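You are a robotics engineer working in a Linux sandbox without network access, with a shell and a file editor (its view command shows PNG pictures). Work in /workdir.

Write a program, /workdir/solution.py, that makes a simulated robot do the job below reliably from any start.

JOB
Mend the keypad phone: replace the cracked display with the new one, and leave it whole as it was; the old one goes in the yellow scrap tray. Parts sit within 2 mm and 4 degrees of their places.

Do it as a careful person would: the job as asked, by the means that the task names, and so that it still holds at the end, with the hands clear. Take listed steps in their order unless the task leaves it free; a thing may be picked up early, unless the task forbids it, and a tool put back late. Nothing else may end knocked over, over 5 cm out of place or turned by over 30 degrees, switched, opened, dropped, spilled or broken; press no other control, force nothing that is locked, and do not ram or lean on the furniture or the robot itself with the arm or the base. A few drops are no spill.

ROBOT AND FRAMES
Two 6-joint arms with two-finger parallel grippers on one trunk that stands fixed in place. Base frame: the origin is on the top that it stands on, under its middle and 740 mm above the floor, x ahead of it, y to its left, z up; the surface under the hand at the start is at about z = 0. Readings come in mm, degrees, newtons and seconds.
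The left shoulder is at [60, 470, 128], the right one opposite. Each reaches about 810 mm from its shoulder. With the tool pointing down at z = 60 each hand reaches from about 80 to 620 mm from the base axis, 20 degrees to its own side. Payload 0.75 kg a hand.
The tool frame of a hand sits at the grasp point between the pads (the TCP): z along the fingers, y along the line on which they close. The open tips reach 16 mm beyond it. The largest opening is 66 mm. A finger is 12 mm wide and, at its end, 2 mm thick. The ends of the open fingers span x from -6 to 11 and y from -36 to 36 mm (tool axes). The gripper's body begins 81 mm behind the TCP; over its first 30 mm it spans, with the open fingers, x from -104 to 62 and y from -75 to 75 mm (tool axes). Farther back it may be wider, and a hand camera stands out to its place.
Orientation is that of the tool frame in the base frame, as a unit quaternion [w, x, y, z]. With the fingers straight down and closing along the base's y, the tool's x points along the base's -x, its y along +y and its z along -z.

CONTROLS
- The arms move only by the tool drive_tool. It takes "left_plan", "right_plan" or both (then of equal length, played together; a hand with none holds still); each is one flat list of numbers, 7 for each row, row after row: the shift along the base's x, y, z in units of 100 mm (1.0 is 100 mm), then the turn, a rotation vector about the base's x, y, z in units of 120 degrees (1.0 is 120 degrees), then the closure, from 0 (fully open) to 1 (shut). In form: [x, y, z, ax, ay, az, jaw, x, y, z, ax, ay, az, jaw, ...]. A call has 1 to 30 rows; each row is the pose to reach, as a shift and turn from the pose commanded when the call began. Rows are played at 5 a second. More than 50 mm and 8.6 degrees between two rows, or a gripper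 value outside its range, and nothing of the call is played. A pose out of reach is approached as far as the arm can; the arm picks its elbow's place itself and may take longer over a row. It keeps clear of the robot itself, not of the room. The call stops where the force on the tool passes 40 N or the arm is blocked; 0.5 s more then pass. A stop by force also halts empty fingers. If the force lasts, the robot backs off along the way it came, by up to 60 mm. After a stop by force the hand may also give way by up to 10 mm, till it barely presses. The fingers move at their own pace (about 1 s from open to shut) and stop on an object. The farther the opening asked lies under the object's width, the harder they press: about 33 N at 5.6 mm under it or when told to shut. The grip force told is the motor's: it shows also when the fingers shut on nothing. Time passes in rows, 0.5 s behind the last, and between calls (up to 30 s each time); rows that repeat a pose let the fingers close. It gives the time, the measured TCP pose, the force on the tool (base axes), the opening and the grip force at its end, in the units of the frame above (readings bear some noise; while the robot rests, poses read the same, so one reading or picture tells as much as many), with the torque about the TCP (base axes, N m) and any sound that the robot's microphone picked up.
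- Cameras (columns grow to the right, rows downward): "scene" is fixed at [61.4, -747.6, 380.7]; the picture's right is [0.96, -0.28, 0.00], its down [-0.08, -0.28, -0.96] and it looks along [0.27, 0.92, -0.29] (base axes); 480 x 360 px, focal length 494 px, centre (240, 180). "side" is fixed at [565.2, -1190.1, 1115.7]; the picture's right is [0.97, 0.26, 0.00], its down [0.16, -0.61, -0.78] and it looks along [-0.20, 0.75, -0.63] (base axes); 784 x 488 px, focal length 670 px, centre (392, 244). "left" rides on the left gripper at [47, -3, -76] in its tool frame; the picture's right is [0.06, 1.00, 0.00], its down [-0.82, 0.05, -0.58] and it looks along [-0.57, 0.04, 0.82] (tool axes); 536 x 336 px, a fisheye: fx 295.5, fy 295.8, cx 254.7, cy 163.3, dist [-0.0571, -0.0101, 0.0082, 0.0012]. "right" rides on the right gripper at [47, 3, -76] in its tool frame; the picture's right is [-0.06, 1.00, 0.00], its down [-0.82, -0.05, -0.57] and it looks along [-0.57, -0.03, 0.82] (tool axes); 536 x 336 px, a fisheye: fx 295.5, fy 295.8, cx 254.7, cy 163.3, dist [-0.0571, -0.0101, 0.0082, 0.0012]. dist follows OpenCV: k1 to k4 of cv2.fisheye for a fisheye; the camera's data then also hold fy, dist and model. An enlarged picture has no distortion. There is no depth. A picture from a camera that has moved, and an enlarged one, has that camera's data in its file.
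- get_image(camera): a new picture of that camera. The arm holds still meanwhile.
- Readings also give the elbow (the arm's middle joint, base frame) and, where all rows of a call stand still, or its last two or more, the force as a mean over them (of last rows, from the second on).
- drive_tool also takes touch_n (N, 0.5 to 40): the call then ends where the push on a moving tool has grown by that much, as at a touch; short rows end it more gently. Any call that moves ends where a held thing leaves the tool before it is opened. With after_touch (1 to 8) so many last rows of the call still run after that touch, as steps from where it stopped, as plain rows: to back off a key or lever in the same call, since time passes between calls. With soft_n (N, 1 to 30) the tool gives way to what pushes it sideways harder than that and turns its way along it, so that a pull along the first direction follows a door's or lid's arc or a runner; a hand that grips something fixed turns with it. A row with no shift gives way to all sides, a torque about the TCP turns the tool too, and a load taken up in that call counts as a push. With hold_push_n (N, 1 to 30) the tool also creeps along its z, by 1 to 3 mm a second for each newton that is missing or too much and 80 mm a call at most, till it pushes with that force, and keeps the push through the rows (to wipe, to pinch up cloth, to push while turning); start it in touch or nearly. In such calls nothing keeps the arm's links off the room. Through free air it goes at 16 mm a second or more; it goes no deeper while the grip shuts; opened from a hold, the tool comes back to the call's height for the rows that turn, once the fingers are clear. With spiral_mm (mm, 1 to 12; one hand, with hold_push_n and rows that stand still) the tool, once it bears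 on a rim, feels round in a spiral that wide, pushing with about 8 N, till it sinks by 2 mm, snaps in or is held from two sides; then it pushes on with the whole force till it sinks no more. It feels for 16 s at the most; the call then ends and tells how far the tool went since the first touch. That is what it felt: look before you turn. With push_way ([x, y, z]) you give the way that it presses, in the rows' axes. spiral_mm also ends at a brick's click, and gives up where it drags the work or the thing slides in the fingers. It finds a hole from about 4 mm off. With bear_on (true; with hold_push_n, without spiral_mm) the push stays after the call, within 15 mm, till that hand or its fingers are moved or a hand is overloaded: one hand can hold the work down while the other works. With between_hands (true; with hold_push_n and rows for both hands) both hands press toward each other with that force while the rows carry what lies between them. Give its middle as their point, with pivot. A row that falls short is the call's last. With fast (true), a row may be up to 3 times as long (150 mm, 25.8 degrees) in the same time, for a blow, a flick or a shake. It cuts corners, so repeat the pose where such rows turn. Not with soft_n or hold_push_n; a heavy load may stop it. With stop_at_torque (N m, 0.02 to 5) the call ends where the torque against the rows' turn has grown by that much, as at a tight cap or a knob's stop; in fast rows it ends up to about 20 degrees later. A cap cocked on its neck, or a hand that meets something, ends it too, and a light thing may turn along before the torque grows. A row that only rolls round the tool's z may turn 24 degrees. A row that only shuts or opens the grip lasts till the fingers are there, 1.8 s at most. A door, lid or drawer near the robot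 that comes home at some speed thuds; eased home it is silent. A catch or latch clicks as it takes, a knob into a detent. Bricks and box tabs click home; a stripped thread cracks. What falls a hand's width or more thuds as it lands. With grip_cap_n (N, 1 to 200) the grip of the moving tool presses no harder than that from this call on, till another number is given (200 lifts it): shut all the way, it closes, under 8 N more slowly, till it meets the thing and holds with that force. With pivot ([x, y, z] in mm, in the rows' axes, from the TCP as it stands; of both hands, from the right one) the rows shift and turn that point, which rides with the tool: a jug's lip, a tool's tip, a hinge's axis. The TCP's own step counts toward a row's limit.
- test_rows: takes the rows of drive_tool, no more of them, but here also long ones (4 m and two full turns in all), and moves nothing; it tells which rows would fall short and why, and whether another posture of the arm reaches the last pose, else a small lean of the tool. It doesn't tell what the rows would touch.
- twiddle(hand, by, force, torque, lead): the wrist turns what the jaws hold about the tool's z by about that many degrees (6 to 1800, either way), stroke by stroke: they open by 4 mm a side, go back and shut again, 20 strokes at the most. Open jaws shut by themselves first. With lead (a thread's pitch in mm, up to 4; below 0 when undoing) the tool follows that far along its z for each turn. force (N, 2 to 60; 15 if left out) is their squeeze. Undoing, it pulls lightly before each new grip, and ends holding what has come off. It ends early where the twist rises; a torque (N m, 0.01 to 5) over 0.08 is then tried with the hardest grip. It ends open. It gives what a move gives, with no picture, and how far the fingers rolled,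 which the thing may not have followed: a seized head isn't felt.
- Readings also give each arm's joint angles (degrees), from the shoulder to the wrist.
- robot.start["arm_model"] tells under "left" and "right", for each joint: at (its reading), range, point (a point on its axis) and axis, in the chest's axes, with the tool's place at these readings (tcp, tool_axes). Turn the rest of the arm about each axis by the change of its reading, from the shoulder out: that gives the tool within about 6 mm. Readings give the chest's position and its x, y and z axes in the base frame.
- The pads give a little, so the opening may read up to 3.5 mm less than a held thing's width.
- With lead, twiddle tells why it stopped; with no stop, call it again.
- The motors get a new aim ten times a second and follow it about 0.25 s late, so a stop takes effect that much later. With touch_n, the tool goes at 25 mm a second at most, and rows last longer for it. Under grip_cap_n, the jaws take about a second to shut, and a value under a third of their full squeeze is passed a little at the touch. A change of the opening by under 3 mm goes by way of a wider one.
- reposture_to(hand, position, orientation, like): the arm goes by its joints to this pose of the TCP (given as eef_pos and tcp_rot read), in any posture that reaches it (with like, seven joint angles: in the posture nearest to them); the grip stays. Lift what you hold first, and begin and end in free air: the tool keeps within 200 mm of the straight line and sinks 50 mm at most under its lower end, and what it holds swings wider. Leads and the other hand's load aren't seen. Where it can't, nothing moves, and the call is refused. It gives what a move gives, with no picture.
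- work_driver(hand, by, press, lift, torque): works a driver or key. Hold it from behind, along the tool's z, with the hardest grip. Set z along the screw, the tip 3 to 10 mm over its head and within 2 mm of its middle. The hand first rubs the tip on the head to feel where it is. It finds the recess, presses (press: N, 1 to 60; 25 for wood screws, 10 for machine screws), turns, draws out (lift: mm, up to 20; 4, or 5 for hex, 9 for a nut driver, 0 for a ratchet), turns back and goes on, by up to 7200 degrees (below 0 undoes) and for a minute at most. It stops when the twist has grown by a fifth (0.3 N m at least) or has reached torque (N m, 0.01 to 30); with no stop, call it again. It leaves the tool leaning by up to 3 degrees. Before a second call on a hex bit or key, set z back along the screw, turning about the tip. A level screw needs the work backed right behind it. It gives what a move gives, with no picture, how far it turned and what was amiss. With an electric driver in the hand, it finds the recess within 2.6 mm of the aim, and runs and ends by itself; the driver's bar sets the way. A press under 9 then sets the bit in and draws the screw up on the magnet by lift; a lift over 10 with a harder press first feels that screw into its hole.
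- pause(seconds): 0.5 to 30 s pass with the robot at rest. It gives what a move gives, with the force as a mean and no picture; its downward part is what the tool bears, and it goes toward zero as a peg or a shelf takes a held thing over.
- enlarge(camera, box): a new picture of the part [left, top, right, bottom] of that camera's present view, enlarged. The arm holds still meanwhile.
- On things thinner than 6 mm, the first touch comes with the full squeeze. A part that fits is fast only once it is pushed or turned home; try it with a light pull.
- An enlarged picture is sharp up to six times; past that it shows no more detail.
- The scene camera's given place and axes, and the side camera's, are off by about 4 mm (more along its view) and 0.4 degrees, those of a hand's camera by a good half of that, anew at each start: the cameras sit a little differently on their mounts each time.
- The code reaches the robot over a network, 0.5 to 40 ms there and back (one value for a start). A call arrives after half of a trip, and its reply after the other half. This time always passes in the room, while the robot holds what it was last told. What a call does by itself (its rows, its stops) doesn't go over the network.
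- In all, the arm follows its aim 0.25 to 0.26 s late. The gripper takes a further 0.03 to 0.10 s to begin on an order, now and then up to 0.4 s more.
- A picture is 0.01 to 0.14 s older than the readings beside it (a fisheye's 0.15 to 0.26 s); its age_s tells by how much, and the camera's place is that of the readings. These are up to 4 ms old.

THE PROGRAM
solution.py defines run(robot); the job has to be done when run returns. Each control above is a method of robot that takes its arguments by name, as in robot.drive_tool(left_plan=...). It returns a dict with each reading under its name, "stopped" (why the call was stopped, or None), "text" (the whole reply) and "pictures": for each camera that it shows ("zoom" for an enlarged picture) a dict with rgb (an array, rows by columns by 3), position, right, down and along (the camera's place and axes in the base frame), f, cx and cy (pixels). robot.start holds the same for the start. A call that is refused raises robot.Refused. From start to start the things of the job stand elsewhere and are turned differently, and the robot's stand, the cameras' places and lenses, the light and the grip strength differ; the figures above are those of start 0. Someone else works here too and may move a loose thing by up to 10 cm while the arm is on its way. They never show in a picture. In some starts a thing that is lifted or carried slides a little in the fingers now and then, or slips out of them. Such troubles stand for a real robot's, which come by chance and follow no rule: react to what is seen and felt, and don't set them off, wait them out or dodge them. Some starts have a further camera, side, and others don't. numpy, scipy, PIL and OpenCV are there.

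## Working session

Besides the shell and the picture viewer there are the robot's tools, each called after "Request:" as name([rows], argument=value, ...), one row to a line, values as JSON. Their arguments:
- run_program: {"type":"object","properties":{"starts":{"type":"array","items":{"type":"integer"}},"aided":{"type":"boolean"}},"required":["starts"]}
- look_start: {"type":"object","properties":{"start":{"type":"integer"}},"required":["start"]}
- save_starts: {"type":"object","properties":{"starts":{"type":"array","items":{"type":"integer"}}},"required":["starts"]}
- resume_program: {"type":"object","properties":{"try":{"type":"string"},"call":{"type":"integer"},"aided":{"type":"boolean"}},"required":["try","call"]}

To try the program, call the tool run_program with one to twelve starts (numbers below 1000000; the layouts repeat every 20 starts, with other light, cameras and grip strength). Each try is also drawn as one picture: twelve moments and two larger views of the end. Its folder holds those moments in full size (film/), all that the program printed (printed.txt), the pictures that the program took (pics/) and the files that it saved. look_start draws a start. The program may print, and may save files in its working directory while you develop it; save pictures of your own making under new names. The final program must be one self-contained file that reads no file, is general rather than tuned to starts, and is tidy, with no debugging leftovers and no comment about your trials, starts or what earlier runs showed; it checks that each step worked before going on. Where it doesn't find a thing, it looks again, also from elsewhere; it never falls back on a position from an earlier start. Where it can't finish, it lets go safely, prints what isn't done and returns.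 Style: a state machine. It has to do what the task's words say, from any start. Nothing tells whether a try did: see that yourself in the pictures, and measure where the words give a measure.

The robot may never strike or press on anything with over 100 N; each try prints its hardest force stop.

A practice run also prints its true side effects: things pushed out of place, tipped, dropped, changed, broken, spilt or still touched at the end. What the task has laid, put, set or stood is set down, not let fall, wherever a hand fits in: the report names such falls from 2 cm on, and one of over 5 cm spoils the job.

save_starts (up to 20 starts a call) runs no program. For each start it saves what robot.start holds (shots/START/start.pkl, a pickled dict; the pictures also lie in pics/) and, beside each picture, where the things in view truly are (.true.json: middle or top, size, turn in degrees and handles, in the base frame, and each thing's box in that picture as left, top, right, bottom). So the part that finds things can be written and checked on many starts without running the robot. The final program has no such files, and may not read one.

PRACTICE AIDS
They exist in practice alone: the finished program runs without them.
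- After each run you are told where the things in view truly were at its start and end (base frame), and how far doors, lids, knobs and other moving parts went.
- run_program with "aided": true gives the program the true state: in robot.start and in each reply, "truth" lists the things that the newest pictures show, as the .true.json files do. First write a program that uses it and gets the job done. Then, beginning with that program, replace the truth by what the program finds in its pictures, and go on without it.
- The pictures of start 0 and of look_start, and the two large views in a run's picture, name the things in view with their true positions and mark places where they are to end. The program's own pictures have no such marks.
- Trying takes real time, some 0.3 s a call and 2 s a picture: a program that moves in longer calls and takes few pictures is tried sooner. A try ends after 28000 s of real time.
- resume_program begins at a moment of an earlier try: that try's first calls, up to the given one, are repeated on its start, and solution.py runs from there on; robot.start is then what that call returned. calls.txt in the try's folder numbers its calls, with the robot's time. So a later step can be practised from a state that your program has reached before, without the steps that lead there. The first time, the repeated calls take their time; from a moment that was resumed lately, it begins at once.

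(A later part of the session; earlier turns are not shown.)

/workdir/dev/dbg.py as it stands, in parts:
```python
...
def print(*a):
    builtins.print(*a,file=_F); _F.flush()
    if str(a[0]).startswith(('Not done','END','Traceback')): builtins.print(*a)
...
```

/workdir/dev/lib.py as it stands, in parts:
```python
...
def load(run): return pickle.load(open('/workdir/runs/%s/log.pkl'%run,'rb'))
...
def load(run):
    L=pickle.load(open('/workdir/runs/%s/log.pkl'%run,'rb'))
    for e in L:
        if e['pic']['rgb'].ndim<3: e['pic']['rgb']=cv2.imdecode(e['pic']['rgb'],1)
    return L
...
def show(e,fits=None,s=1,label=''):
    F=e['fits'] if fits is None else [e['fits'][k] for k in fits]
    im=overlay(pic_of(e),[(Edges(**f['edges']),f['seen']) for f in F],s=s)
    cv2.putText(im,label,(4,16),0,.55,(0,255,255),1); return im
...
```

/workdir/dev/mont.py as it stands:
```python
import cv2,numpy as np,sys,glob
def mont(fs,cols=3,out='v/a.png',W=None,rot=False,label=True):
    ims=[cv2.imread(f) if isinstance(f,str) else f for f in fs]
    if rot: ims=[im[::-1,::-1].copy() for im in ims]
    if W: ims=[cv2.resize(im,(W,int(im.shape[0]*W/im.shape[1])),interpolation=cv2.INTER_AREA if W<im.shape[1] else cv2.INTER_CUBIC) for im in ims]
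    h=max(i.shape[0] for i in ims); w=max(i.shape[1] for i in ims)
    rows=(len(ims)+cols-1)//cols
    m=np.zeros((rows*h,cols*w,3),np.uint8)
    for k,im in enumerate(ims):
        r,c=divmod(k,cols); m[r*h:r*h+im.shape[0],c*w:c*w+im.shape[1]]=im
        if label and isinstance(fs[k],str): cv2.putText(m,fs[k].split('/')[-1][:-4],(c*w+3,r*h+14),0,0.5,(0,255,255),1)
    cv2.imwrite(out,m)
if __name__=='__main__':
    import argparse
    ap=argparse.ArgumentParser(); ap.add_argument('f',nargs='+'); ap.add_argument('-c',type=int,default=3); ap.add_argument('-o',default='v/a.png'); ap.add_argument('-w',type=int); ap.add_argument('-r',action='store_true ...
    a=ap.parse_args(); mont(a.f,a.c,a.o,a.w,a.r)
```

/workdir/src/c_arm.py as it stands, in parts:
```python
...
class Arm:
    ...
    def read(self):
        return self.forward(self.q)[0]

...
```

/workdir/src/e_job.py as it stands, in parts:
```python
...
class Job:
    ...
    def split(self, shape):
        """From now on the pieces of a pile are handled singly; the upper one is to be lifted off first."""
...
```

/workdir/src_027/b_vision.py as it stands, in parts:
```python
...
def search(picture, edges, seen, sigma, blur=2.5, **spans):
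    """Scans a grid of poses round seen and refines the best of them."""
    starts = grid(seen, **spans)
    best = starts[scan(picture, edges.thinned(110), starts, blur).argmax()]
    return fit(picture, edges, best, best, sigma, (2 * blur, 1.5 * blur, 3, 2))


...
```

```bash
cd /workdir && cat dev/dbg.py dev/lib.py dev/seg.sh dev/summ.py dev/sub.py; ls; ls tries 2>/dev/null | tail -20
```

```text
# ======== development hooks ========
import pickle, time, traceback
np.set_printoptions(precision=2, suppress=True, linewidth=200)
import builtins
_F=open('log.txt','w')
def print(*a):
    builtins.print(*a,file=_F); _F.flush()
    if str(a[0]).startswith(('Not done','END','Traceback')): builtins.print(*a)
LOG=[]; DEV=dict(reply=None,truth=None,job=None,t=0)
def pack(p):
    return dict(rgb=p.rgb.astype(np.uint8),f=p.focal[0],cx=p.centre[0]+.5,cy=p.centre[1]+.5,position=p.camera[:3,3],right=p.camera[:3,0],down=p.camera[:3,1],along=p.camera[:3,2])
def rel(m):
    J=DEV['job'].places.get(JIG,np.eye(4)); return offset(J,m)
_take=Arm.take
def take(self,reply):
    _take(self,reply); DEV['t']=reply['time_s']
    x=[l for l in reply.get('text','').split('\n') if l and not l.startswith(("stops so far",'left_','right_','time_s','chest','left joints','right joints'))]
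    if x and reply is not self.robot.start: print('      >>',reply['time_s'],x)
Arm.take=take
_go=Arm.go
def go(self,*t,**o):
    DEV['q0']=self.q.copy(); r=_go(self,*t,**o)
    if self.side=='left' and VERBOSE:
        J=DEV['job'].places.get(JIG,np.eye(4))
        print('    go %.1f'%DEV['t'],apply(inverse(J),tip_of(t[-1])),'miss',gap(t[-1],self.tool),'F',self.force,'w',self.opening)
    return r
Arm.go=go
_learn=Arm.learn; JLOG=[]
def learn(self,d):
    if self.side=='left': JLOG.append(np.r_[self.q,self.aim,d,self.friction.T.ravel(),DEV['q0']])
    _learn(self,d)
Arm.learn=learn
_photo=Arm.photo
def photo(self,view=NEAR_VIEW,fingers=True):
    p=_photo(self,view,fingers); job=DEV['job']; DEV.setdefault('given',[]).append((inverse(self.read)@p.camera)[:3,3])
    LOG.append(dict(pic=pack(p),mount=self.mount,w=self.opening,read=self.read,error=self.error.copy(),t=DEV['t'],state=DEV.get('state'),fits=[],truth=DEV['truth'],
        places={k.name:v.copy() for k,v in job.places.items()},held=job.bench.held and job.bench.held.name,in_hand=job.bench.in_hand))
    return p
Arm.photo=photo
_measure=Bench.measure
def measure(self,picture,shape,place,sigma,*a,**k):
    t=time.process_time(); r,p=_measure(self,picture,shape,place,sigma,*a,**k)
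    LOG[-1]['fits'].append(dict(name=shape.name,seen=r.seen,prior=inverse(self.arm.camera)@place,edges=vars(self.visible(shape,place)),found=r.found,share=r.share))
    if VERBOSE: print('      #%d %s%s n%d s%.2f'%(len(LOG)-1,shape.name[:9],'*' if k else '',r.found,r.share),'at',rel(p))
    return r,p
Bench.measure=measure
def show_truth():
    T=DEV['truth']
    if T:
        c=DEV['centre']; print('      T:','; '.join('%s %s y%g t%s'%(t['name'],[int(v) for v in np.array(t['centre'])-c],t['yaw']+90,t.get('tilt')) for t in T if t['name'] in ('cracked display','new display','battery cover','block battery','circuit board','battery frame','scrap tray')))
def wrap_state(name):
    f=getattr(Job,name)
    def g(self,*a):
        DEV['state']=name; n0=len(LOG)
        print('%s %s t=%.0f'%(name.upper(),(self.part.name+' '+self.purpose) if self.part else '',DEV['t']),'err',self.arm.error)
        try: return f(self,*a)
        finally:
            if name in ('check','pick','find_part') or (name=='plan' and len(LOG)>n0): show_truth()
    setattr(Job,name,g)
for _n in STATES: wrap_state(_n)
class Spy:
    def __init__(self,robot): self._r=robot
    def __getattr__(self,k): return getattr(self._r,k)
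    def enlarge(self,**k):
        r=self._r.enlarge(**k); DEV['truth']=r.get('truth')
        if 'heard' in r.get('text',''): print('      >>',DEV['t'],['in picture '+r['text'].split('heard')[1][:20]])
        return r
    def drive_tool(self,**k):
        job=DEV['job']
        if DEV.get('drop') is not None and 'left_plan' in k:
            rows=np.array(k['left_plan']).reshape(-1,7); n=DEV['drop']
            if n>=len(rows): DEV['drop']-=len(rows)
            else:
                DEV['drop']=None; DEV['drops']=DEV.get('drops',0)+1
                rows=np.r_[rows,np.repeat(rows[-1:],3,0)][:min(30,n+4)]; rows[n:n+2,6]=1-(job.part.width+5)/66
                self._r.drive_tool(left_plan=rows.ravel().tolist())
                r=dict(self._r.drive_tool(left_plan=[0,0,0,0,0,0,1]*6)); r['stopped']='dev drop'
                # resync the commanded pose with the aim kept by Arm
                DEV['resync']=moved(job.arm.forward(job.arm.aim)[0],rows[-1,:6]*([100]*3+[120]*3))
                print('      >>',DEV['t'],['DROP row %d'%n]); return r
        return self._r.drive_tool(**k)
_play=Arm.play
def play(self,*a,**k):
    r=_play(self,*a,**k)
    if DEV.get('resync') is not None: self.aim=self.joints_for(DEV.pop('resync'),self.q)[0]
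    return r
Arm.play=play
_carry=Job.carry
def carry(self,goal):
    R=DEV['rng']
    if DEV.get('drops',0)<DROP and R.random()<0.55:
        way=[self.places[self.part]]+self.way_to(goal); rows=[]
        for a,b in zip(way,way[1:]):
            g=gap(level(a),b); n=int(max(size(g[:2]),4*abs(g[5]))/22)+1
            for t in np.arange(n)/n:
                p=self.bench.on_jig(moved(level(a),g*t)); rows.append(0.25 if abs(g[5])>30 else 1.0 if abs(p[0])<95 and abs(p[1])<110 else 0.3)
        DEV['arm_drop']=int(R.choice(len(rows),p=np.array(rows)/sum(rows)))
    try: return _carry(self,goal)
    finally: DEV['drop']=DEV['arm_drop']=None
Job.carry=carry
_cross=Job.cross
def cross(self,*a,**k):
    if DEV.get('arm_drop') is not None: DEV['drop']=DEV['arm_drop']; DEV['arm_drop']=None
    return _cross(self,*a,**k)
Job.cross=cross
_whole=Bench.is_whole
def is_whole(self,picture,shape,*a):
    r=_whole(self,picture,shape,*a); print('      whole',shape.name[:9],r); return r
Bench.is_whole=is_whole
def run(robot):
    DEV['rng']=np.random.default_rng(int(time.time()*1000)%2**31+int(abs(robot.start['left_eef_pos'][0])*10))
    c=[t['centre'] for t in robot.start.get('truth',[]) if t['name']=='front shell']
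    DEV['centre']=np.array([c[0][0],c[0][1],0]) if c else np.zeros(3)
    job=DEV['job']=Job(Spy(robot))
    try: job.run()
    except Exception: print(traceback.format_exc())
    finally:
        for e in LOG: e['pic']['rgb']=cv2.imencode('.png',e['pic']['rgb'])[1]
        pickle.dump(LOG,open('log.pkl','wb')); np.save('joints.npy',np.array(JLOG))
    print('END t=%.0f steps left %d, pictures %d'%(DEV['t'],len(job.to_fit)+(not job.scrapped),len(LOG)))
import sys,os,pickle
for _f in ('a_geom','b_vision','bb_shapes','c_arm','d_bench','e_job'): exec(open('/workdir/src/%s.py'%_f).read())
np.set_printoptions(precision=2, suppress=True, linewidth=200)
sys.path.insert(0,'/workdir/dev')
from mont import mont
def load(run): return pickle.load(open('/workdir/runs/%s/log.pkl'%run,'rb'))
def bgr(e): return np.ascontiguousarray(e['pic']['rgb'][:,:,::-1])
def overlay(picture,items,name=None,s=1):
    im=np.ascontiguousarray(np.clip(picture.rgb[:,:,::-1],0,255).astype(np.uint8))
    im=cv2.resize(im,None,fx=s,fy=s,interpolation=cv2.INTER_CUBIC)
    for edges,seen in items:
        if not len(edges.points): continue
        pts,pix,nor=trace(picture,edges,seen); vis=picture.shows(pix); d,g=find_steps(picture,pix,nor,edges.step,2)
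        for (x,y),v,dd,gg in zip(pix,vis,d,g):
            if v: cv2.circle(im,(int(((x+.5)*s-.5)*16),int(((y+.5)*s-.5)*16)),20,(0,255,0) if abs(dd)<.8 and gg>1.5 else (255,0,255),-1,cv2.LINE_AA,4)
    if name: cv2.imwrite(name,im)
    return im
def plot(series,w=520,h=400,title=''):
    im=np.full((h,w,3),255,np.uint8)
    X=np.concatenate([np.asarray(s[0],float) for s in series]); Y=np.concatenate([np.asarray(s[1],float) for s in series])
    x0,x1,y0,y1=X.min(),X.max(),Y.min(),Y.max(); 
    if x1==x0:x1+=1
    if y1==y0:y1+=1
    f=lambda x,y:(int(45+(x-x0)/(x1-x0)*(w-55)),int(h-22-(y-y0)/(y1-y0)*(h-42)))
    def ticks(a,b):
        s=10**np.floor(np.log10((b-a)/2)); s*=[1,2,5][min(2,int((b-a)/s/8))] if (b-a)/s>8 else 1 if (b-a)/s>4 else .5
        return np.arange(np.ceil(a/s),np.floor(b/s)+1)*s
    for t in ticks(x0,x1): cv2.line(im,f(t,y0),f(t,y1),(225,)*3); cv2.putText(im,'%g'%round(t,4),(f(t,y0)[0]-10,h-6),0,.38,(0,0,0))
    for t in ticks(y0,y1): cv2.line(im,f(x0,t),f(x1,t),(225,)*3); cv2.putText(im,'%g'%round(t,4),(2,f(x0,t)[1]+4),0,.38,(0,0,0))
    cols=[(200,0,0),(0,0,220),(0,150,0),(160,0,160),(0,140,200),(120,120,0),(0,0,0)]
    for k,s in enumerate(series):
        p=[f(x,y) for x,y in zip(s[0],s[1])]
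        if len(s)<3:
            for a,b in zip(p,p[1:]): cv2.line(im,a,b,cols[k%7],1,cv2.LINE_AA)
        for a in p: cv2.circle(im,a,2,cols[k%7],-1)
    cv2.putText(im,title,(50,14),0,.5,(0,0,0)); return im
def rectify(pic,seen,z,xs,ys,s=8,step=5,gain=1.,g=1.):
    X,Y=np.meshgrid(np.arange(xs[0],xs[1],1/s),np.arange(ys[1],ys[0],-1/s))
    pix=pic.project(apply(seen,np.stack([X,Y,0*X+z],-1)))
    im=np.clip(pic.sample(pix)[:,:,::-1]*gain/255,0,1)**g
    im=np.ascontiguousarray((im*255).astype(np.uint8)); o=im.copy()
    for x in range(int(np.ceil(xs[0]/step))*step,xs[1],step):
        u=int((x-xs[0])*s); cv2.line(o,(u,0),(u,im.shape[0]),(0,255,255),1); 
    for y in range(int(np.ceil(ys[0]/step))*step,ys[1],step):
        v=int((ys[1]-y)*s); cv2.line(o,(0,v),(im.shape[1],v),(0,255,255),1)
    im=cv2.addWeighted(im,.78,o,.22,0)
    for x in range(int(np.ceil(xs[0]/step/2))*step*2,xs[1],step*2): cv2.putText(im,str(x),(int((x-xs[0])*s)-8,12),0,.4,(0,255,255))
    for y in range(int(np.ceil(ys[0]/step/2))*step*2,ys[1],step*2): cv2.putText(im,str(y),(2,int((ys[1]-y)*s)+4),0,.4,(0,255,255))
    return im
def load(run):
    L=pickle.load(open('/workdir/runs/%s/log.pkl'%run,'rb'))
    for e in L:
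        if e['pic']['rgb'].ndim<3: e['pic']['rgb']=cv2.imdecode(e['pic']['rgb'],1)
    return L
def pic_of(e):
    p=Picture(e['pic']); p.cover([apply(inverse(e['mount']),b) for b in finger_bodies(e['w'])],3); return p
def show(e,fits=None,s=1,label=''):
    F=e['fits'] if fits is None else [e['fits'][k] for k in fits]
    im=overlay(pic_of(e),[(Edges(**f['edges']),f['seen']) for f in F],s=s)
    cv2.putText(im,label,(4,16),0,.55,(0,255,255),1); return im
def sheet(run,idx,cols=3,W=None,fits=None,s=1):
    L=load(run); mont([show(L[i],fits,s,'#%d'%i) for i in idx],cols,W=W)
import json
def file_pic(run,k):
    d=json.load(open('/workdir/runs/%s/pics/%s_zoom.json'%(run,k))); d['rgb']=cv2.imread('/workdir/runs/%s/pics/%s_zoom.png'%(run,k))[:,:,::-1]
    return Picture(d)
#!/bin/bash
# seg.sh run t0 t1 : compact log between two times
python - "$@" <<'P'
import sys,re
run,t0,t1=sys.argv[1],float(sys.argv[2]),float(sys.argv[3]); t=0
for l in open('/workdir/runs/%s/log.txt'%run):
    m=re.search(r'(?:go |t=|>> )(\d+\.?\d*)',l)
    if m: t=float(m[1])
    if t0<=t<=t1 and 'stops so far: 1\']' not in l and not re.search(r'#\d+ jig',l):
        l=re.sub(r' err \[.*','',l.rstrip()); l=re.sub(r'(-?\d+\.\d+|-?\d+\.)(?=[ \]])',lambda m:'%.1f'%float(m[0]),l); l=re.sub(r' +',' ',l).replace('[ ','[').replace(' ]',']').replace('-0.0','0').replace('.0 ',' ').replace('.0]',']')
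        print(l[:210])
P
import sys,glob,re
for d in sorted(glob.glob('/workdir/runs/%s_start*'%sys.argv[1]),key=lambda s:int(s.split('start')[1])):
    T=open(d+'/log.txt').read().split('\n'); out=[]; st=None; n=0
    for l in T:
        m=re.match(r'([A-Z_]+) (.*) t=(\d+)',l)
        if m and m[1]!='END':
            if st in('FIT_IN',): out[-1]+='(%d)'%n
            st=m[1]; n=0
            if st in ('PICK','FIT_IN','PRESS','DOUBT','GIVE_UP'): out.append({'PICK':'| %s>%s@%s'%({'battery cover':'cov','board with frame and battery':'stack','cracked display':'old','new display':'new','frame with battery':'pack','circuit board':'board','battery frame':'frame'}.get(m[2][:-6].strip() if m[2][-1]!='e' or m[2][-2]=='d' else m[2][:-5],m[2][:4]),m[2].split()[-1][0],m[3])}.get(st,st.lower()))
        elif l.startswith('    go'): n+=1
        elif l.startswith(('Setback','Traceback','END','The hand')) or 'Error' in l: out.append('**'+l.replace('Setback: the ','').replace('board with frame and battery','stack')+'**')
        elif '>>' in l: out.append('<'+re.sub(r"heard: |[\[\]']|stopped in row \d+ \(left hand\): |; the commanded.*","",l.split(None,2)[2])+'>')
    print(d.split('/')[-1],' '.join(out))
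def sub(f,a,b):
    f='/workdir/src/'+f if not f.startswith(('dev','/')) else f
    s=open(f).read(); assert s.count(a)==1,(f,a,s.count(a)); open(f,'w').write(s.replace(a,b))
build.sh
dev
fallback_024.py
pics
runs
shots
solution.py
src
src_020
src_021
src_023
src_027
start0
v
```

```bash
cd /workdir && python dev/summ.py 028 | cut -c1-2500; ls runs | tail -20; ls runs/028_start7 | head
```

```text
028_start0 | cov>a@40 <pop> | stack>a@87 <pop> | old>s@143 | new>h@189 fit_in <the held thing left the tool> **new display left the fingers**(2) | new>h@219 fit_in(6) | stack>h@265 fit_in(7) <snap> | cov>h@343 **fingers did not get down beside the battery cover** | cov>h@390 **fingers did not get down beside the battery cover** | cov>h@428 fit_in(20) <snap> **END t=526 steps left 0, pictures 104**
028_start1 | cov>a@42 <pop> | stack>a@89 <pop> | old>s@154 | new>h@201 fit_in(5) | stack>h@238 **stack is no longer where it was** | stack>h@253 **stack is no longer where it was** | stack>h@269 **stack is no longer where it was** | stack>h@285 **stack is no longer where it was** | stack>h@301 **stack is no longer where it was** | stack>h@316 **stack is no longer where it was** | stack>h@331 **stack is no longer where it was** | stack>h@347 **stack is no longer where it was** | stack>h@362 **stack is no longer where it was** | stack>h@378 **stack is no longer where it was** | stack>h@394 **stack is no longer where it was** | stack>h@409 **stack is no longer where it was** | stack>h@425 **stack is no longer where it was** | stack>h@441 **stack is no longer where it was** | stack>h@456 **stack is no longer where it was** give_up **END t=469 steps left 2, pictures 65**
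028_start3 | cov>a@38 <pop> | stack>a@85 <pop> | old>s@142 | new>h@188 fit_in <the held thing left the tool> **new display left the fingers**(2) | new>h@218 fit_in <the held thing left the tool> **new display left the fingers**(2) | new>h@272 fit_in(5) | stack>h@315 fit_in <snap>(4) | cov>h@359 fit_in(4) <snap> **END t=411 steps left 0, pictures 61**
028_start7 | cov>a@38 <pop> | stack>a@89 <pop> | old>s@145 | new>h@218 fit_in(11) | stack>h@265 fit_in(26) <snap> <pop> | pack>a@390 <snap> <pop> | board>h@471 fit_in <the held thing left the tool> **circuit board left the fingers**(3) | board>h@519 **fingers did not get down beside the circuit board** | board>h@631 **fingers did not get down beside the circuit board** | board>h@741 **fingers did not get down beside the circuit board** | board>h@837 **fingers did not get down beside the circuit board** | board>h@932 **fingers did not get down beside the circuit board** | board>h@1018 **fingers did not get down beside the circuit board** | board>h@1112 **fingers did not get down beside the circuit board** | board>h@1211 **fingers did not get down beside the circuit board** | board>h@1320 **fingers did not get down beside the circuit board** | board>h@1429 **fingers did not get down beside the circuit board** | board>h@1525 **fingers did not get down beside the circuit board** | board>h@1629 **fingers did not get down beside the circuit board** | board>h@1709 **fingers did not get down beside the circuit board** | board>h@1794 **fingers did not get down beside the circuit board** give_up **END t=1880 steps left 3, pictures 242**
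028_start8 | cov>a@38 <pop> | stack>a@87 <pop> | old>s@147 | new>h@194 fit_in(4) | stack>h@234 fit_in <snap>(5) | cov>h@280 fit_in(7) <snap> **END t=336 steps left 0, pictures 51**
028_start48 | cov>a@38 <pop> | stack>a@86 <pop> | old>s@160 | new>h@207 fit_in(5) | stack>h@248 fit_in <snap>(4) <pop> | pack>a@316 | board>h@366 fit_in(16) | pack>h@432 fit_in <snap>(4) | cov>h@487 fit_in(41) press <snap> **END t=637 steps left 0, pictures 121**
025_start46
025_start54
026_start35
026_start39
027_start22
027_start39
027_start41
027_start44
027_start45
027_start48
027_start50
027_start52
027_start54
027_start57
028_start0
028_start1
028_start3
028_start48
028_start7
028_start8
calls.txt
film
film.png
joints.npy
log.pkl
log.txt
pics
printed.txt
solution.py
```

```bash
cd /workdir && dev/seg.sh 028_start48 262 300; echo ------; dev/seg.sh 028_start7 280 392 | cut -c1-150
```

```text
 go 262.5 [-93 -0.5 13.5] miss [-0.1 0.9 -1.9 0 0 0.1] F [0.2 -0.7 -2.5] w 39.8
 #39 board wit n145 s0.7 at [-105.5 0.3 11.2 0.1 -1.1 90.9]
 #39 board wit* n144 s0.7 at [-105.5 0.3 11.2 0.2 -1.3 91]
 whole board wit True
 T: new display [0, 26, 24] y0 t0; circuit board [-106, 1, 15] y91 t0; block battery [-86, 1, 17] y90 t0; battery frame [-88, 1, 16] y90 t0; battery cover [-104, 69, 7] y90 t0; scrap tray [106, 215, 12] y0 t0
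FIT_IN board with frame and battery home t=262
 go 265.5 [-93.2 0.5 41.3] miss [0.5 0.4 -1.3 0.3 0.1 -0.3] F [-0.5 -0.9 -1.9] w 39.8
 go 271.9 [-0.1 -12.3 41.3] miss [0.9 -0.9 -1 -0.1 0 -0.1] F [1 -1 0.5] w 39.4
 go 273.4 [-0.1 -12.3 35.8] miss [0.3 -0.7 1.5 -0.1 0.1 0.1] F [3.3 -7 0.3] w 39.4
 #40 board wit n147 s0.7 at [0.6 -0.8 35.8 -0.7 0.2 -0.5]
 #40 board wit* n147 s0.7 at [0.6 -0.8 35.7 -0.7 0.3 -0.5]
 >> 276.5 ['heard: snap']
 go 276.5 [-0.3 -12.3 27.4] miss [0.2 0.1 -0.2 0.1 -0.1 -0.2] F [1.4 -1.5 6.2] w 39.4
 #41 board wit n141 s0.7 at [0.3 0.2 25.7 -0.1 0 -0.2]
 #41 board wit* n141 s0.7 at [0.3 0.1 25.7 -0.1 0 -0.3]
PUSH board with frame and battery home t=276
 >> 279.9 ['heard: pop']
 go 282.4 [-1.4 -13.2 50.6] miss [1.1 -1.3 2.3 -0.1 -0.2 -0.2] F [0.9 -0.7 -0.7] w 54.4
CHECK board with frame and battery home t=282
 go 285.3 [0.1 -14.9 58] miss [0.6 -0.7 -0.3 -0.1 -0.1 0.1] F [-2 5 -0.4] w 66.0
 go 287.7 [0.5 31.6 65.4] miss [0.9 -0.2 -0.5 0.1 0 -0.5] F [3.6 -5.7 -0.1] w 66.0
 #42 board wit n152 s0.5 at [0.9 -0.3 27.1 0.6 1 -3.4]
 #42 board wit* n152 s0.5 at [0.9 -0.3 27.1 0.6 1 -3.4]
 #42 board wit n152 s0.5 at [0.9 -0.3 27.1 0.6 1 -3.4]
 go 293.6 [0.5 25 100] miss [-0.8 -0.5 -1.1 0.2 -0.1 -0.1] F [-3.4 5.8 -1.2] w 66.0
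 #43 battery* n122 s1 at [-0.2 -20 28.8 0.7 1.1 -3.3]
 #43 battery n122 s1 at [-0.2 -20 28.8 0.7 1.1 -3.3]
 #43 battery* n0 s0 at [-0.6 -26.1 28.5 1.8 -1.1 176.7]
 #43 battery n0 s0 at [-0.6 -26.1 28.5 1.8 -1.1 176.7]
 #43 battery* n122 s1 at [-0.2 -20 28.8 0.7 1.1 -3.3]
 #43 battery n122 s1 at [-0.2 -20 28.8 0.7 1.1 -3.3]
 #43 battery* n0 s0 at [-0.6 -26.1 28.5 1.8 -1.1 176.7]
 #43 battery n0 s0 at [-0.6 -26.1 28.5 1.8 -1.1 176.7]
 #43 battery* n54 s1 at [-0.1 -19.8 27.4 -4.5 2.2 -3.8]
 #43 battery n122 s1 at [-0.2 -20 28.8 0.7 1.2 -3.3]
 #43 battery* n0 s0 at [-0.6 -26.2 25.9 3.8 21.2 175.1]
 #43 battery n0 s0 at [-0.5 -21.9 31.9 6 21.1 174.8]
 #43 battery* n28 s0.5 at [0.5 -12.7 23.9 -23.7 1.4 -4.8]
 #43 battery n54 s0.7 at [1 -3.8 27 -7.4 -2 -3.6]
 #43 battery* n0 s0 at [-0.8 -26.3 25.8 7.6 47.6 169.2]
 #43 battery n0 s0 at [-0.6 -25.7 28.5 2.4 2.4 176.6]
 #43 battery* n54 s0.7 at [0.6 -9.7 27.4 -8.4 -1.2 -3.6]
 #43 battery n0 s0 at [-0.1 -4.2 33 -2.4 12.5 -3.6]
 #43 battery* n0 s0 at [0.2 -19.6 28.7 -9 7.7 176.2]
 #43 battery n0 s0 at [-0.3 -21.9 31.9 4.5 21.2 175.2]
 #43 battery* n0 s0 at [-0.3 -24.3 28.6 14.5 -1.1 -1.7]
 #43 battery n0 s0 at [-0.4 -24.6 28.9 15.7 -0.5 -2.1]
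 #43 battery* n0 s0 at [-0.9 -33 27.5 2.9 -14.3 177.1]
 #43 battery n0 s0 at [-1 -32.7 27.9 3.4 -14.2 176.8]
 go 299.8 [0.3 -12 65.8] miss [-0.1 0.2 0.2 -0.2 -0.1 0.1] F [-3.2 7.8 -0.8] w 66.0
 #44 battery n122 s1 at [-0.2 -19.6 29.7 0.7 0.8 -3.3]
------
 go 281.4 [117.8 0.6 14] miss [-0.4 0.8 -2.7 0.2 0.2 0.1] F [0 0.8 -2.5] w 39.8
 #45 board wit n181 s0.8 at [104.9 1.7 10.8 0.2 -0.9 90.3]
 whole board wit True
 T: new display [0, 26, 24] y0 t0; circuit board [106, 3, 14] y90 t0; block battery [126, 3, 16] y90 t0; battery frame [124, 3, 15] y90 t0; battery co
FIT_IN board with frame and battery home t=281
 go 284 [117.3 1.5 41.5] miss [0.2 0.1 -2.7 0.4 0 0.1] F [-0.3 -0.3 -1.6] w 39.8
 go 290.4 [-0.2 -12.5 41.5] miss [-0.1 -0.4 -0.7 0.1 -0.3 -0.1] F [-1.8 3.3 -0.9] w 39.4
 go 291.9 [-0.2 -12.5 36] miss [-0.7 -0.4 -0.8 0.1 -0.2 -0.3] F [-0.6 -0.7 1] w 39.4
 #46 board wit n135 s0.6 at [-0.4 -0.5 33.5 -0.4 -0.1 -0.5]
 #46 board wit* n136 s0.6 at [-0.4 -0.5 33.5 -0.4 -0.1 -0.5]
 go 294.6 [-0.3 -12.4 27.6] miss [0.9 -0.4 4.1 -0.5 -0.3 0.1] F [-0.4 -0.3 12] w 39.4
 #47 board wit n134 s0.6 at [1 -0.6 30 -0.2 -0.3 0.1]
 #47 board wit* n135 s0.6 at [1 -0.6 30 -0.2 -0.3 0.1]
 go 297.1 [-1.1 -12 28.2] miss [1.6 -0.7 3.6 -0.6 -0.2 0.1] F [0.7 1 6.6] w 39.4
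 #48 board wit n140 s0.7 at [0.8 -0.6 30.1 -0.2 -0.3 0.1]
 #48 board wit* n140 s0.7 at [0.8 -0.6 30.1 -0.2 -0.3 0.1]
 go 299.5 [-1.7 -11.6 28.2] miss [2.2 -1.1 3.7 -0.8 -0.4 0.1] F [1.8 -2.1 8.7] w 39.4
 #49 board wit n138 s0.6 at [0.9 -0.6 30.2 -0.4 -0.5 0]
 #49 board wit* n138 s0.6 at [0.9 -0.6 30.2 -0.4 -0.5 0]
 go 301.8 [-2.3 -11.1 28.2] miss [2.3 -0.4 3.7 -0.5 -0.4 0.1] F [2.6 -0.1 6.3] w 39.4
 #50 board wit n135 s0.6 at [0.4 0.6 30.2 -0.1 -0.5 0.1]
 #50 board wit* n135 s0.6 at [0.4 0.6 30.2 -0.1 -0.5 0.1]
 go 304.2 [-2.5 -11.6 28.3] miss [2.1 0.2 3.5 -0.4 -0.2 0.1] F [1 2.1 6.2] w 39.4
 #51 board wit n138 s0.6 at [0 0.8 30.2 0 -0.3 0]
 #51 board wit* n138 s0.6 at [0 0.8 30.2 0 -0.3 0]
 go 306.8 [-0.2 -11.6 41.8] miss [-0.1 0.3 -2.1 0 0 0.1] F [-0.2 0.7 -1.9] w 39.4
 go 308.1 [-0.3 -12.3 37.1] miss [0.1 -2 0.7 -0.4 -0.2 -0.1] F [-1.9 2.9 -0.2] w 39.4
 #52 board wit n135 s0.6 at [0.2 -2.1 36.2 -0.4 -0.2 -0.1]
 #52 board wit* n135 s0.6 at [0.2 -2.1 36.1 -0.4 -0.2 -0.1]
 go 310.1 [-0.4 -11.8 37.1] miss [-0.4 -0.1 -1.6 0.1 0.1 -0.1] F [1.6 -4.3 -1.2] w 39.4
 #53 board wit n133 s0.6 at [-0.5 0.5 34 0.1 0.1 0]
 #53 board wit* n133 s0.6 at [-0.5 0.5 34 0.1 0.1 0]
 go 313 [-0.3 -12.4 27.6] miss [0.1 -1.2 3.9 -0.3 -0.2 -0.1] F [0.1 0.9 6.5] w 39.4
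 #54 board wit n137 s0.6 at [0.1 -1.4 29.8 -0.3 -0.2 -0.1]
 #54 board wit* n137 s0.6 at [0.1 -1.4 29.8 -0.3 -0.2 -0.1]
 go 315.4 [-0.5 -11.5 27.9] miss [0.9 -2.2 3.9 -0.4 -0.3 -0.1] F [0.6 -2.5 9.4] w 39.4
 #55 board wit n136 s0.6 at [0.7 -1.5 30.1 0 -0.3 -0.1]
 #55 board wit* n136 s0.6 at [0.7 -1.5 30.1 0 -0.3 -0.1]
 go 317.7 [-1.1 -10.4 28.2] miss [1 -3 3.8 -0.7 -0.3 -0.1] F [0.7 -3.7 5.3] w 39.4
 #56 board wit n139 s0.7 at [0.2 -1.3 30.3 -0.2 -0.3 0]
 #56 board wit* n139 s0.7 at [0.2 -1.3 30.3 -0.2 -0.3 0.1]
 go 320.2 [-1.2 -9.8 28.4] miss [1.1 -3.5 3.6 -0.9 -0.3 0] F [0.9 -4.3 6.1] w 39.4
 #57 board wit n142 s0.7 at [0.1 -1.2 30.2 -0.4 -0.4 0.1]
 #57 board wit* n142 s0.7 at [0.1 -1.2 30.2 -0.4 -0.4 0.1]
 go 322.6 [-1.3 -9.8 28.3] miss [1.2 -3 3.7 -1 -0.5 -0.1] F [0.7 -3.7 9] w 39.4
 #58 board wit n139 s0.7 at [0.3 -0.8 30.2 -0.5 -0.6 -0.1]
 #58 board wit* n139 s0.7 at [0.3 -0.8 30.2 -0.5 -0.6 -0.1]
 go 325.1 [0.1 -13.2 41.8] miss [0 0.4 -1.9 0 0 -0.1] F [-0.1 -0.7 -3.2] w 39.4
 go 326.6 [-0.3 -12.3 37.1] miss [-0.3 -0.6 0.7 -0.2 -0.2 -0.1] F [-1.1 3.2 0] w 39.4
 #59 board wit n135 s0.6 at [-0.2 -0.7 36.2 -0.2 -0.2 -0.1]
 #59 board wit* n135 s0.6 at [-0.2 -0.7 36.2 -0.2 -0.2 -0.1]
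 go 329.7 [-0.3 -12.3 27.6] miss [1.1 -0.7 3.5 -0.3 -0.2 -0.1] F [-0.8 0.9 7.2] w 39.4
 #60 board wit n140 s0.7 at [1.2 -0.8 29.6 0.4 -0.4 -0.1]
 #60 board wit* n140 s0.7 at [1.2 -0.8 29.6 0.5 -0.4 -0.1]
 go 332.1 [-0.8 -11.6 28.3] miss [1.5 -1.2 3.5 -0.7 -0.5 -0.2] F [0.7 -0.8 5.9] w 39.4
 #61 board wit n137 s0.6 at [1.1 -0.7 30.4 0.6 -0.7 -0.1]
 #61 board wit* n137 s0.6 at [1.1 -0.7 30.4 0.6 -0.7 -0.1]
 go 334.5 [-1.9 -11.3 27.8] miss [2.7 -0.6 3.5 -0.3 -0.3 0] F [0.4 0.7 5.9] w 39.4
 #62 board wit n141 s0.7 at [1.2 0.3 30.1 1 -0.6 0.1]
 #62 board wit* n140 s0.7 at [1.2 0.3 30 1 -0.6 0.1]
 go 336.8 [-2.6 -11.5 27.9] miss [3.1 -0.2 3.1 -0.7 -0.4 0.1] F [1.9 -0.2 6.1] w 39.4
 #63 board wit n129 s0.6 at [0.9 0.4 29.6 0.6 -0.7 0.1]
 #63 board wit* n129 s0.6 at [0.9 0.4 29.6 0.6 -0.7 0.1]
 go 339.1 [-2.8 -11.8 27.9] miss [3 0.2 3.3 -0.5 -0.2 0.2] F [-1.4 5.2 3.9] w 39.4
 #64 board wit n133 s0.6 at [0.5 0.6 29.9 0.9 -0.5 0.1]
 #64 board wit* n133 s0.6 at [0.5 0.6 29.9 0.9 -0.5 0.1]
 go 341.8 [0.2 -11.8 41.1] miss [-1.2 0.9 -1.8 0.2 0.1 0.1] F [-0.2 -0.1 -2.9] w 39.4
 go 343.3 [-0.3 -12.4 36.9] miss [-0.8 0.3 -1.1 0.2 0 0.1] F [1.3 -3.9 -0.5] w 39.4
 #65 board wit n130 s0.6 at [-0.8 0.4 34.4 0.2 0 0.1]
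 #65 board wit* n130 s0.6 at [-0.8 0.4 34.4 0.2 0 0.1]
 go 346.2 [-0.3 -12.3 27.5] miss [0 -0.3 0.8 0.1 0 -0.2] F [-1.2 0.1 2.3] w 39.4
 #66 board wit n126 s0.6 at [0.1 -0.2 26.9 0.1 0.1 -0.2]
 #66 board wit* n126 s0.6 at [0.1 -0.2 26.9 0.1 0.1 -0.2]
PUSH board with frame and battery home t=346
 >> 348.4 ['heard: snap']
 go 348.4 [-0.7 -12.3 23.5] miss [0.4 -0.1 4 -0.2 0 0] F [-0.3 1.5 11.7] w 39.4
 >> 349.8 ['heard: pop']
 go 353.7 [-0.3 -12.5 52.4] miss [0.1 0 -0.1 -0.1 0.1 0] F [0.1 0.6 -2.7] w 54.6
CHECK board with frame and battery home t=354
 go 356.6 [0 -13 58] miss [-0.3 0 -1.2 0.1 0.1 0] F [-0.6 1 -2.7] w 65.9
 go 358.9 [0.1 32 65.5] miss [0.7 -0.6 -1 -0.1 -0.1 0] F [2.2 -3.7 -0.9] w 65.9
 #67 board wit n153 s0.5 at [-0.8 0.1 25.3 0.3 3.2 0.7]
 #67 board wit* n153 s0.5 at [-0.8 0.1 25.2 0.3 3.1 0.7]
 #67 board wit n152 s0.5 at [-0.8 0.1 25.3 0.3 3.3 0.7]
 go 365.2 [0.1 25.4 100] miss [0.1 0.8 -0.6 0 0 0] F [-1 1.1 -1.9] w 65.9
 #68 battery* n122 s1 at [-0.4 -19.3 27.8 -0.2 2.7 0.7]
 #68 battery n122 s1 at [-0.4 -19.3 27.8 -0.2 2.8 0.7]
 #68 battery* n0 s0 at [-0.3 -25.4 27.6 -4.4 -0.2 -179.3]
 #68 battery n0 s0 at [-0.3 -25.4 27.6 -4.5 -0.2 -179.3]
 #68 battery* n122 s1 at [-0.4 -19.3 27.8 -0.2 2.7 0.7]
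 #68 battery n122 s1 at [-0.4 -19.3 27.8 -0.2 2.8 0.7]
 #68 battery* n0 s0 at [-0.3 -25.4 27.5 -4.4 -0.2 -179.3]
 #68 battery n0 s0 at [-0.3 -25.4 27.6 -4.5 -0.2 -179.3]
 #68 battery* n101 s0.8 at [0.1 -21 29.6 -11.7 -3 2.3]
 #68 battery n101 s0.8 at [0.1 -20.9 29.8 -11.5 -3.2 2.4]
 #68 battery* n0 s0 at [-0.1 -22.2 29.6 -1.7 -26.2 -176.3]
 #68 battery n0 s0 at [-0.1 -22.1 29.7 -2.2 -25.8 -176.4]
 #68 battery* n55 s1 at [-0.4 -19.2 26.5 -4.6 2.9 0.4]
 #68 battery n122 s1 at [-0.4 -19.3 27.8 -0.2 2.8 0.7]
 #68 battery* n0 s0 at [-0.5 -22.8 28.7 -2.9 -2.8 -178.9]
 #68 battery n0 s0 at [-0.3 -25.4 27.6 -4.4 -0.2 -179.3]
 #68 battery* n77 s1 at [-0.4 -18.8 27.5 -3.4 2.7 0.6]
 #68 battery n122 s1 at [-0.4 -19.3 27.8 -0.2 2.8 0.7]
 #68 battery* n0 s0 at [-0.3 -24.5 27.8 -4.5 -8.2 -179.2]
 #68 battery n0 s0 at [-0.3 -25.4 27.6 -4.5 -0.2 -179.3]
 #68 battery* n35 s0.6 at [-0.5 -13 24.7 -19.7 1.1 1.2]
 #68 battery n90 s0.9 at [-0.3 -16.4 27.9 -16.8 1.9 1.5]
 #68 battery* n0 s0 at [-0.6 -25.7 28.2 -10 -74.8 -161.8]
 #68 battery n48 s0.6 at [0.2 -17.4 28.6 12.9 -23.6 -175.4]
 go 371.4 [-0.5 -11.3 64.8] miss [-0.4 -0.4 -0.5 -0.1 0 -0.2] F [-1 4.6 -0.2] w 65.9
 #69 battery n122 s1 at [-0.5 -19.5 27.9 0.2 3.4 0.6]
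 go 373.9 [-1.2 32.1 65] miss [-0.3 -0.9 -1.3 0.2 0 0] F [2.2 -5.1 -0.3] w 65.9
 #70 board wit n153 s0.5 at [-0.9 0.2 25.4 0.3 3.4 0.6]
 #70 board wit* n153 s0.5 at [-0.8 0.2 25.4 0.3 3.4 0.7]
 #70 board wit n153 s0.5 at [-0.9 0.2 25.5 0.3 3.4 0.6]
 go 379.1 [-0.8 -3.5 64.9] miss [-0.8 0 0.2 -0.2 0 0] F [-1.2 4.5 -0.7] w 65.9
 #71 frame wit n142 s0.9 at [-0.6 -17.5 26.6 0.3 3.5 0.6]
 whole frame wit True
 T: new display [0, 26, 24] y0 t1; circuit board [73, 1, 14] y90 t13; block battery [0, -19, 31] y1 t4; battery frame [-1, -17, 29] y1 t3; battery cov
PLAN board with frame and battery home t=379
FIND_GOAL frame with battery aside t=379
 go 383.8 [-45 135 190] miss [0.8 0.5 -0.1 -0.2 0 -0.3] F [1.5 -4.4 1.7] w 65.9
 go 386.6 [45 135 190] miss [-1.3 0.8 -0.4 0.1 0.3 -0.1] F [-2 1.8 -1] w 65.9
FIND_PART frame with battery aside t=387
 go 390.3 [-0.8 -3.5 65] miss [0.8 0 -0.6 0 -0.1 -0.1] F [-1.3 4.1 0] w 65.9
 #74 frame wit n144 s0.9 at [-0.6 -17.5 26.5 0.2 3.3 0.7]
 whole frame wit True
 T: new display [0, 26, 24] y0 t1; circuit board [73, 1, 14] y90 t13; block battery [0, -19, 31] y1 t4; battery frame [-1, -17, 29] y1 t3; battery cov
PICK frame with battery aside t=390
```

```bash
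cd /workdir && awk '{ if ($0 ~ /27[3-9]\.|28[0-3]\./) print substr($0,1,220) }' runs/028_start48/calls.txt | head -20; head -3 runs/028_start48/calls.txt | cut -c1-300; ls dev; grep -c pop runs/02[5-8]*/log.txt | tr '\n' ' '
```

```text
152 273.4 s drive_tool
153 273.5 s enlarge
154 276.5 s drive_tool
155 276.5 s enlarge
156 278.5 s drive_tool
157 279.9 s drive_tool
158 282.4 s drive_tool
159 283.8 s drive_tool
1 3.2 s drive_tool
2 4.4 s drive_tool
3 10.3 s drive_tool
an1.py
an2.py
an3.py
an4.py
ba.py
ba1.py
ba2.py
ba3.py
ba_run.py
base0.py
dbg.py
ev1.py
exp1.py
exp2.py
exp3.py
inhand.py
lib.py
mont.py
play.py
sag.py
seg.sh
sub.py
summ.py
vis0.py
runs/025_start22/log.txt:2 runs/025_start23/log.txt:2 runs/025_start27/log.txt:2 runs/025_start31/log.txt:2 runs/025_start34/log.txt:4 runs/025_start35/log.txt:8 runs/025_start37/log.txt:2 runs/025_start39/log.txt:2 runs/025_start46/log.txt:2 runs/025_start54/log.txt:6 runs/026_start35/log.txt:2 runs/026_start39/log.txt:2 runs/027_start22/log.txt:3 runs/027_start39/log.txt:2 runs/027_start41/log.txt:2 runs/027_start44/log.txt:2 runs/027_start45/log.txt:2 runs/027_start48/log.txt:2 runs/027_start50/log.txt:2 runs/027_start52/log.txt:2 runs/027_start54/log.txt:2 runs/027_start57/log.txt:2 runs/028_start0/log.txt:2 runs/028_start1/log.txt:2 runs/028_start3/log.txt:2 runs/028_start48/log.txt:3 runs/028_start7/log.txt:4 runs/028_start8/log.txt:2 
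```

```bash
cd /workdir && cat > /tmp/a.py <<'E'
exec(open('/workdir/dev/lib.py').read())
L=load('028_start48'); L7=load('028_start7')
mont([show(L[41],[-1],1,'48 #41'),show(L[42],[-1],1,'48 #42'),show(L[44],[-1],1,'48 #44'),show(L7[45],[-1],1,'7 #45'),show(L7[46],[-1],1,'7 #46'),show(L7[47],[-1],1,'7 #47')],3,W=1500)
E
python /tmp/a.py
```

```text
(no output)
```

View /workdir/v/a.png

```text
read_image /workdir/v/a.png failed: ret.returncode=1, ret.stderr=b'convert: the picture is 4500x3000 pixels; each side may be at most 4096\n'
```

```bash
cd /workdir && cat dev/mont.py; sed -i 's/,3,W=1500)/,3,W=520)/' /tmp/a.py; python /tmp/a.py
```

```text
import cv2,numpy as np,sys,glob
def mont(fs,cols=3,out='v/a.png',W=None,rot=False,label=True):
    ims=[cv2.imread(f) if isinstance(f,str) else f for f in fs]
    if rot: ims=[im[::-1,::-1].copy() for im in ims]
    if W: ims=[cv2.resize(im,(W,int(im.shape[0]*W/im.shape[1])),interpolation=cv2.INTER_AREA if W<im.shape[1] else cv2.INTER_CUBIC) for im in ims]
    h=max(i.shape[0] for i in ims); w=max(i.shape[1] for i in ims)
    rows=(len(ims)+cols-1)//cols
    m=np.zeros((rows*h,cols*w,3),np.uint8)
    for k,im in enumerate(ims):
        r,c=divmod(k,cols); m[r*h:r*h+im.shape[0],c*w:c*w+im.shape[1]]=im
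        if label and isinstance(fs[k],str): cv2.putText(m,fs[k].split('/')[-1][:-4],(c*w+3,r*h+14),0,0.5,(0,255,255),1)
    cv2.imwrite(out,m)
if __name__=='__main__':
    import argparse
    ap=argparse.ArgumentParser(); ap.add_argument('f',nargs='+'); ap.add_argument('-c',type=int,default=3); ap.add_argument('-o',default='v/a.png'); ap.add_argument('-w',type=int); ap.add_argument('-r',action='store_true')
    a=ap.parse_args(); mont(a.f,a.c,a.o,a.w,a.r)
```

View /workdir/v/a.png

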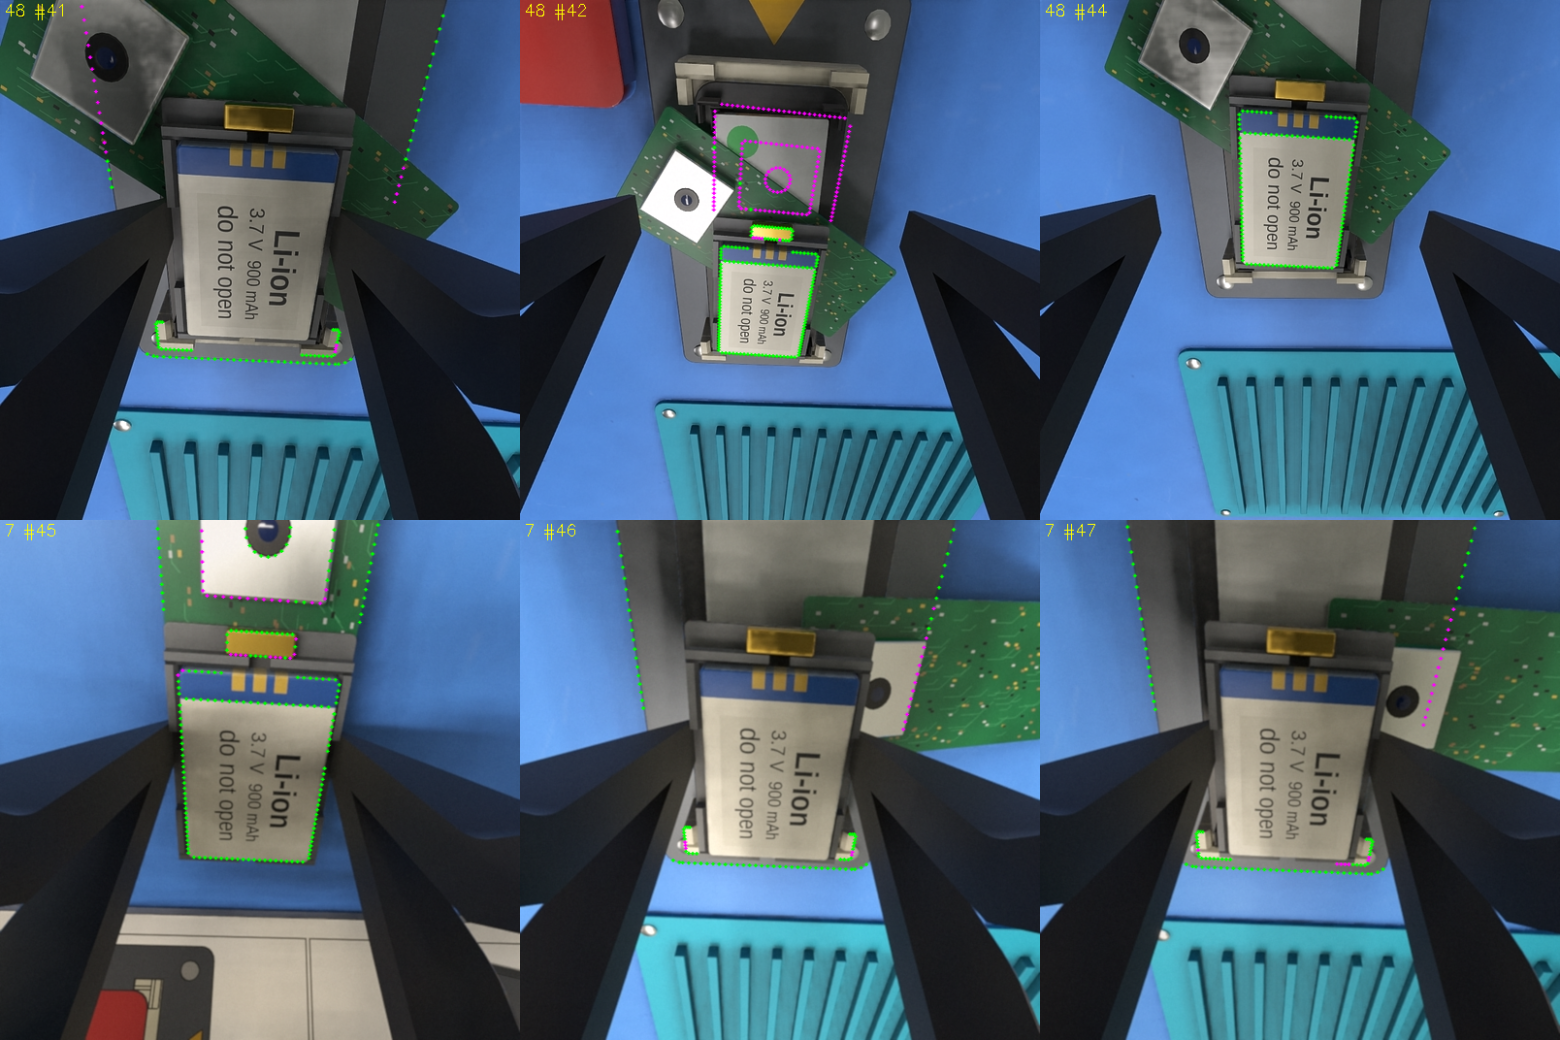

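```bash
cd /workdir && python - <<'E'
import glob,re
for d in sorted(glob.glob('runs/02[0-8]_start*')):
    try: T=open(d+'/log.txt').read().split('\n')
    except: continue
    out=[];cur=None;tip=None
    for i,l in enumerate(T):
        m=re.match(r'([A-Z_]+) (.*) t=(\d+)',l)
        if m:
            if m[1]=='PICK' and m[2].startswith('board with'): cur=[m[2].split()[-1][0]]; out.append(cur); first=True
            elif m[1] not in('FIT_IN','LAY'): cur=None
            continue
        if cur is None: continue
        m=re.match(r'\s+go [\d.]+ \[(.*?)\] miss \[(.*?)\].* w ([\d.]+)',l)
        if m:
            w=float(m[3]); tip=float(m[1].split()[2])+float(m[2].split()[2])
            if w<45 and (len(cur)<2 or cur[-1]!=w) : cur.append(w)
            lastw=w
        m=re.search(r'#\d+ board.* at \[(.*?)\]',l)
        if m and first and lastw<45: cur.insert(1,'d%.1f'%(tip-float(m[1].split()[2]))); first=False
        if 'left the tool' in l: cur.append('LEFT')
    print(d[5:],' | '.join(' '.join(map(str,c[:8])) for c in out))
E
python dev/summ.py 021 | grep -o '^021_start[0-9]*\|[a-z]*>[ash]@[0-9]* [a-z_ ]*<the held thing left' | tr '\n' ' '
```

```text
021_start0 b d-2.1 39.9 | b d0.7 39.9 LEFT 0.1
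021_start1 b d-4.1 39.9 LEFT 0.0
021_start10 b d-2.2 40.0 | b d0.7 40.0
021_start12 b d-3.6 39.8 | b d0.2 39.8 | b d-2.5 39.8
021_start13 b d-2.1 39.9 | b d0.6 39.9
021_start15 b d-2.2 40.0 | b d0.3 40.0
021_start18 b d-1.8 40.0 | b d0.2 40.0
021_start3 b d-1.8 39.9 | b d0.1 39.9
021_start5 b d-1.1 39.9 | b d0.2 39.9
021_start7 b d-1.4 39.8 | b d0.7 39.8 LEFT 0.0 | b d1.0 39.8
021_start8 b d-3.3 40.0 | b d0.6 40.0 33.1
021_start9 b d-0.9 39.8 | b d0.6 39.8
022_start4 a d-1.4 39.6 39.9 | h d-0.0 39.9
022_start8 a | a d-2.2 39.6 40.0 | h d0.7 39.6
023_start4 a d-2.0 39.6 39.9 | h d0.3 39.6
023_start8 a d-1.0 39.6 40.0 | h d1.0 39.6
025_start22 a d-1.9 39.8 | h d0.5 39.8
025_start23 a d-1.7 39.6 40.0 | h d0.6 39.6
025_start27 a d-1.1 40.0 | h d0.0 40.0
025_start31 a d-1.9 39.7 | h d0.4 39.7
025_start34 a d-2.9 39.8 | h d0.1 39.8
025_start35 a d-1.8 39.8 | h d0.4 39.8
025_start37 a d-2.3 39.8 | h d0.5 39.8
025_start39 a d-3.5 39.7 | h d0.5 39.7
025_start46 a d-1.3 39.8 | h d1.0 39.8
025_start54 a d-2.6 39.8 | h d1.4 39.7
026_start35 a d-2.5 39.8 | h d0.6 39.8
026_start39 
027_start22 a d-1.5 39.8 | h d0.5 39.8
027_start39 a d-1.5 39.7 | h d0.3 39.7
027_start41 a | a d-1.8 39.6 39.8 | h d0.5 39.6
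027_start44 a d-2.9 39.7 39.8 | h d0.5 39.7
027_start45 a d-1.8 39.8 39.7 39.8 | h d0.5 39.7
027_start48 a d-3.1 39.8
027_start50 a d-3.1 40.0 | h d0.4 40.0
027_start52 a d-2.3 39.8 | h d0.6 39.8
027_start54 a d-3.1 39.8 | h d0.7 39.8
027_start57 a d-1.8 40.0 | h d0.5 40.0
028_start0 a d-3.7 39.8 | h d1.2 39.8
028_start1 a d-3.1 39.9 | h | h | h | h | h | h | h | h | h | h | h | h | h | h | h
028_start3 a d-1.4 39.6 39.8 | h d0.3 39.6
028_start48 a d-3.8 39.8 | h d0.5 39.8 39.4
028_start7 a d-2.6 39.8 | h d0.5 39.8 39.4
028_start8 a d-3.5 39.6 40.0 | h d0.5 40.0
021_start0 021_start1 021_start3 021_start5 021_start7 021_start8 021_start9 021_start10 021_start12 021_start13 021_start15 021_start18 
```

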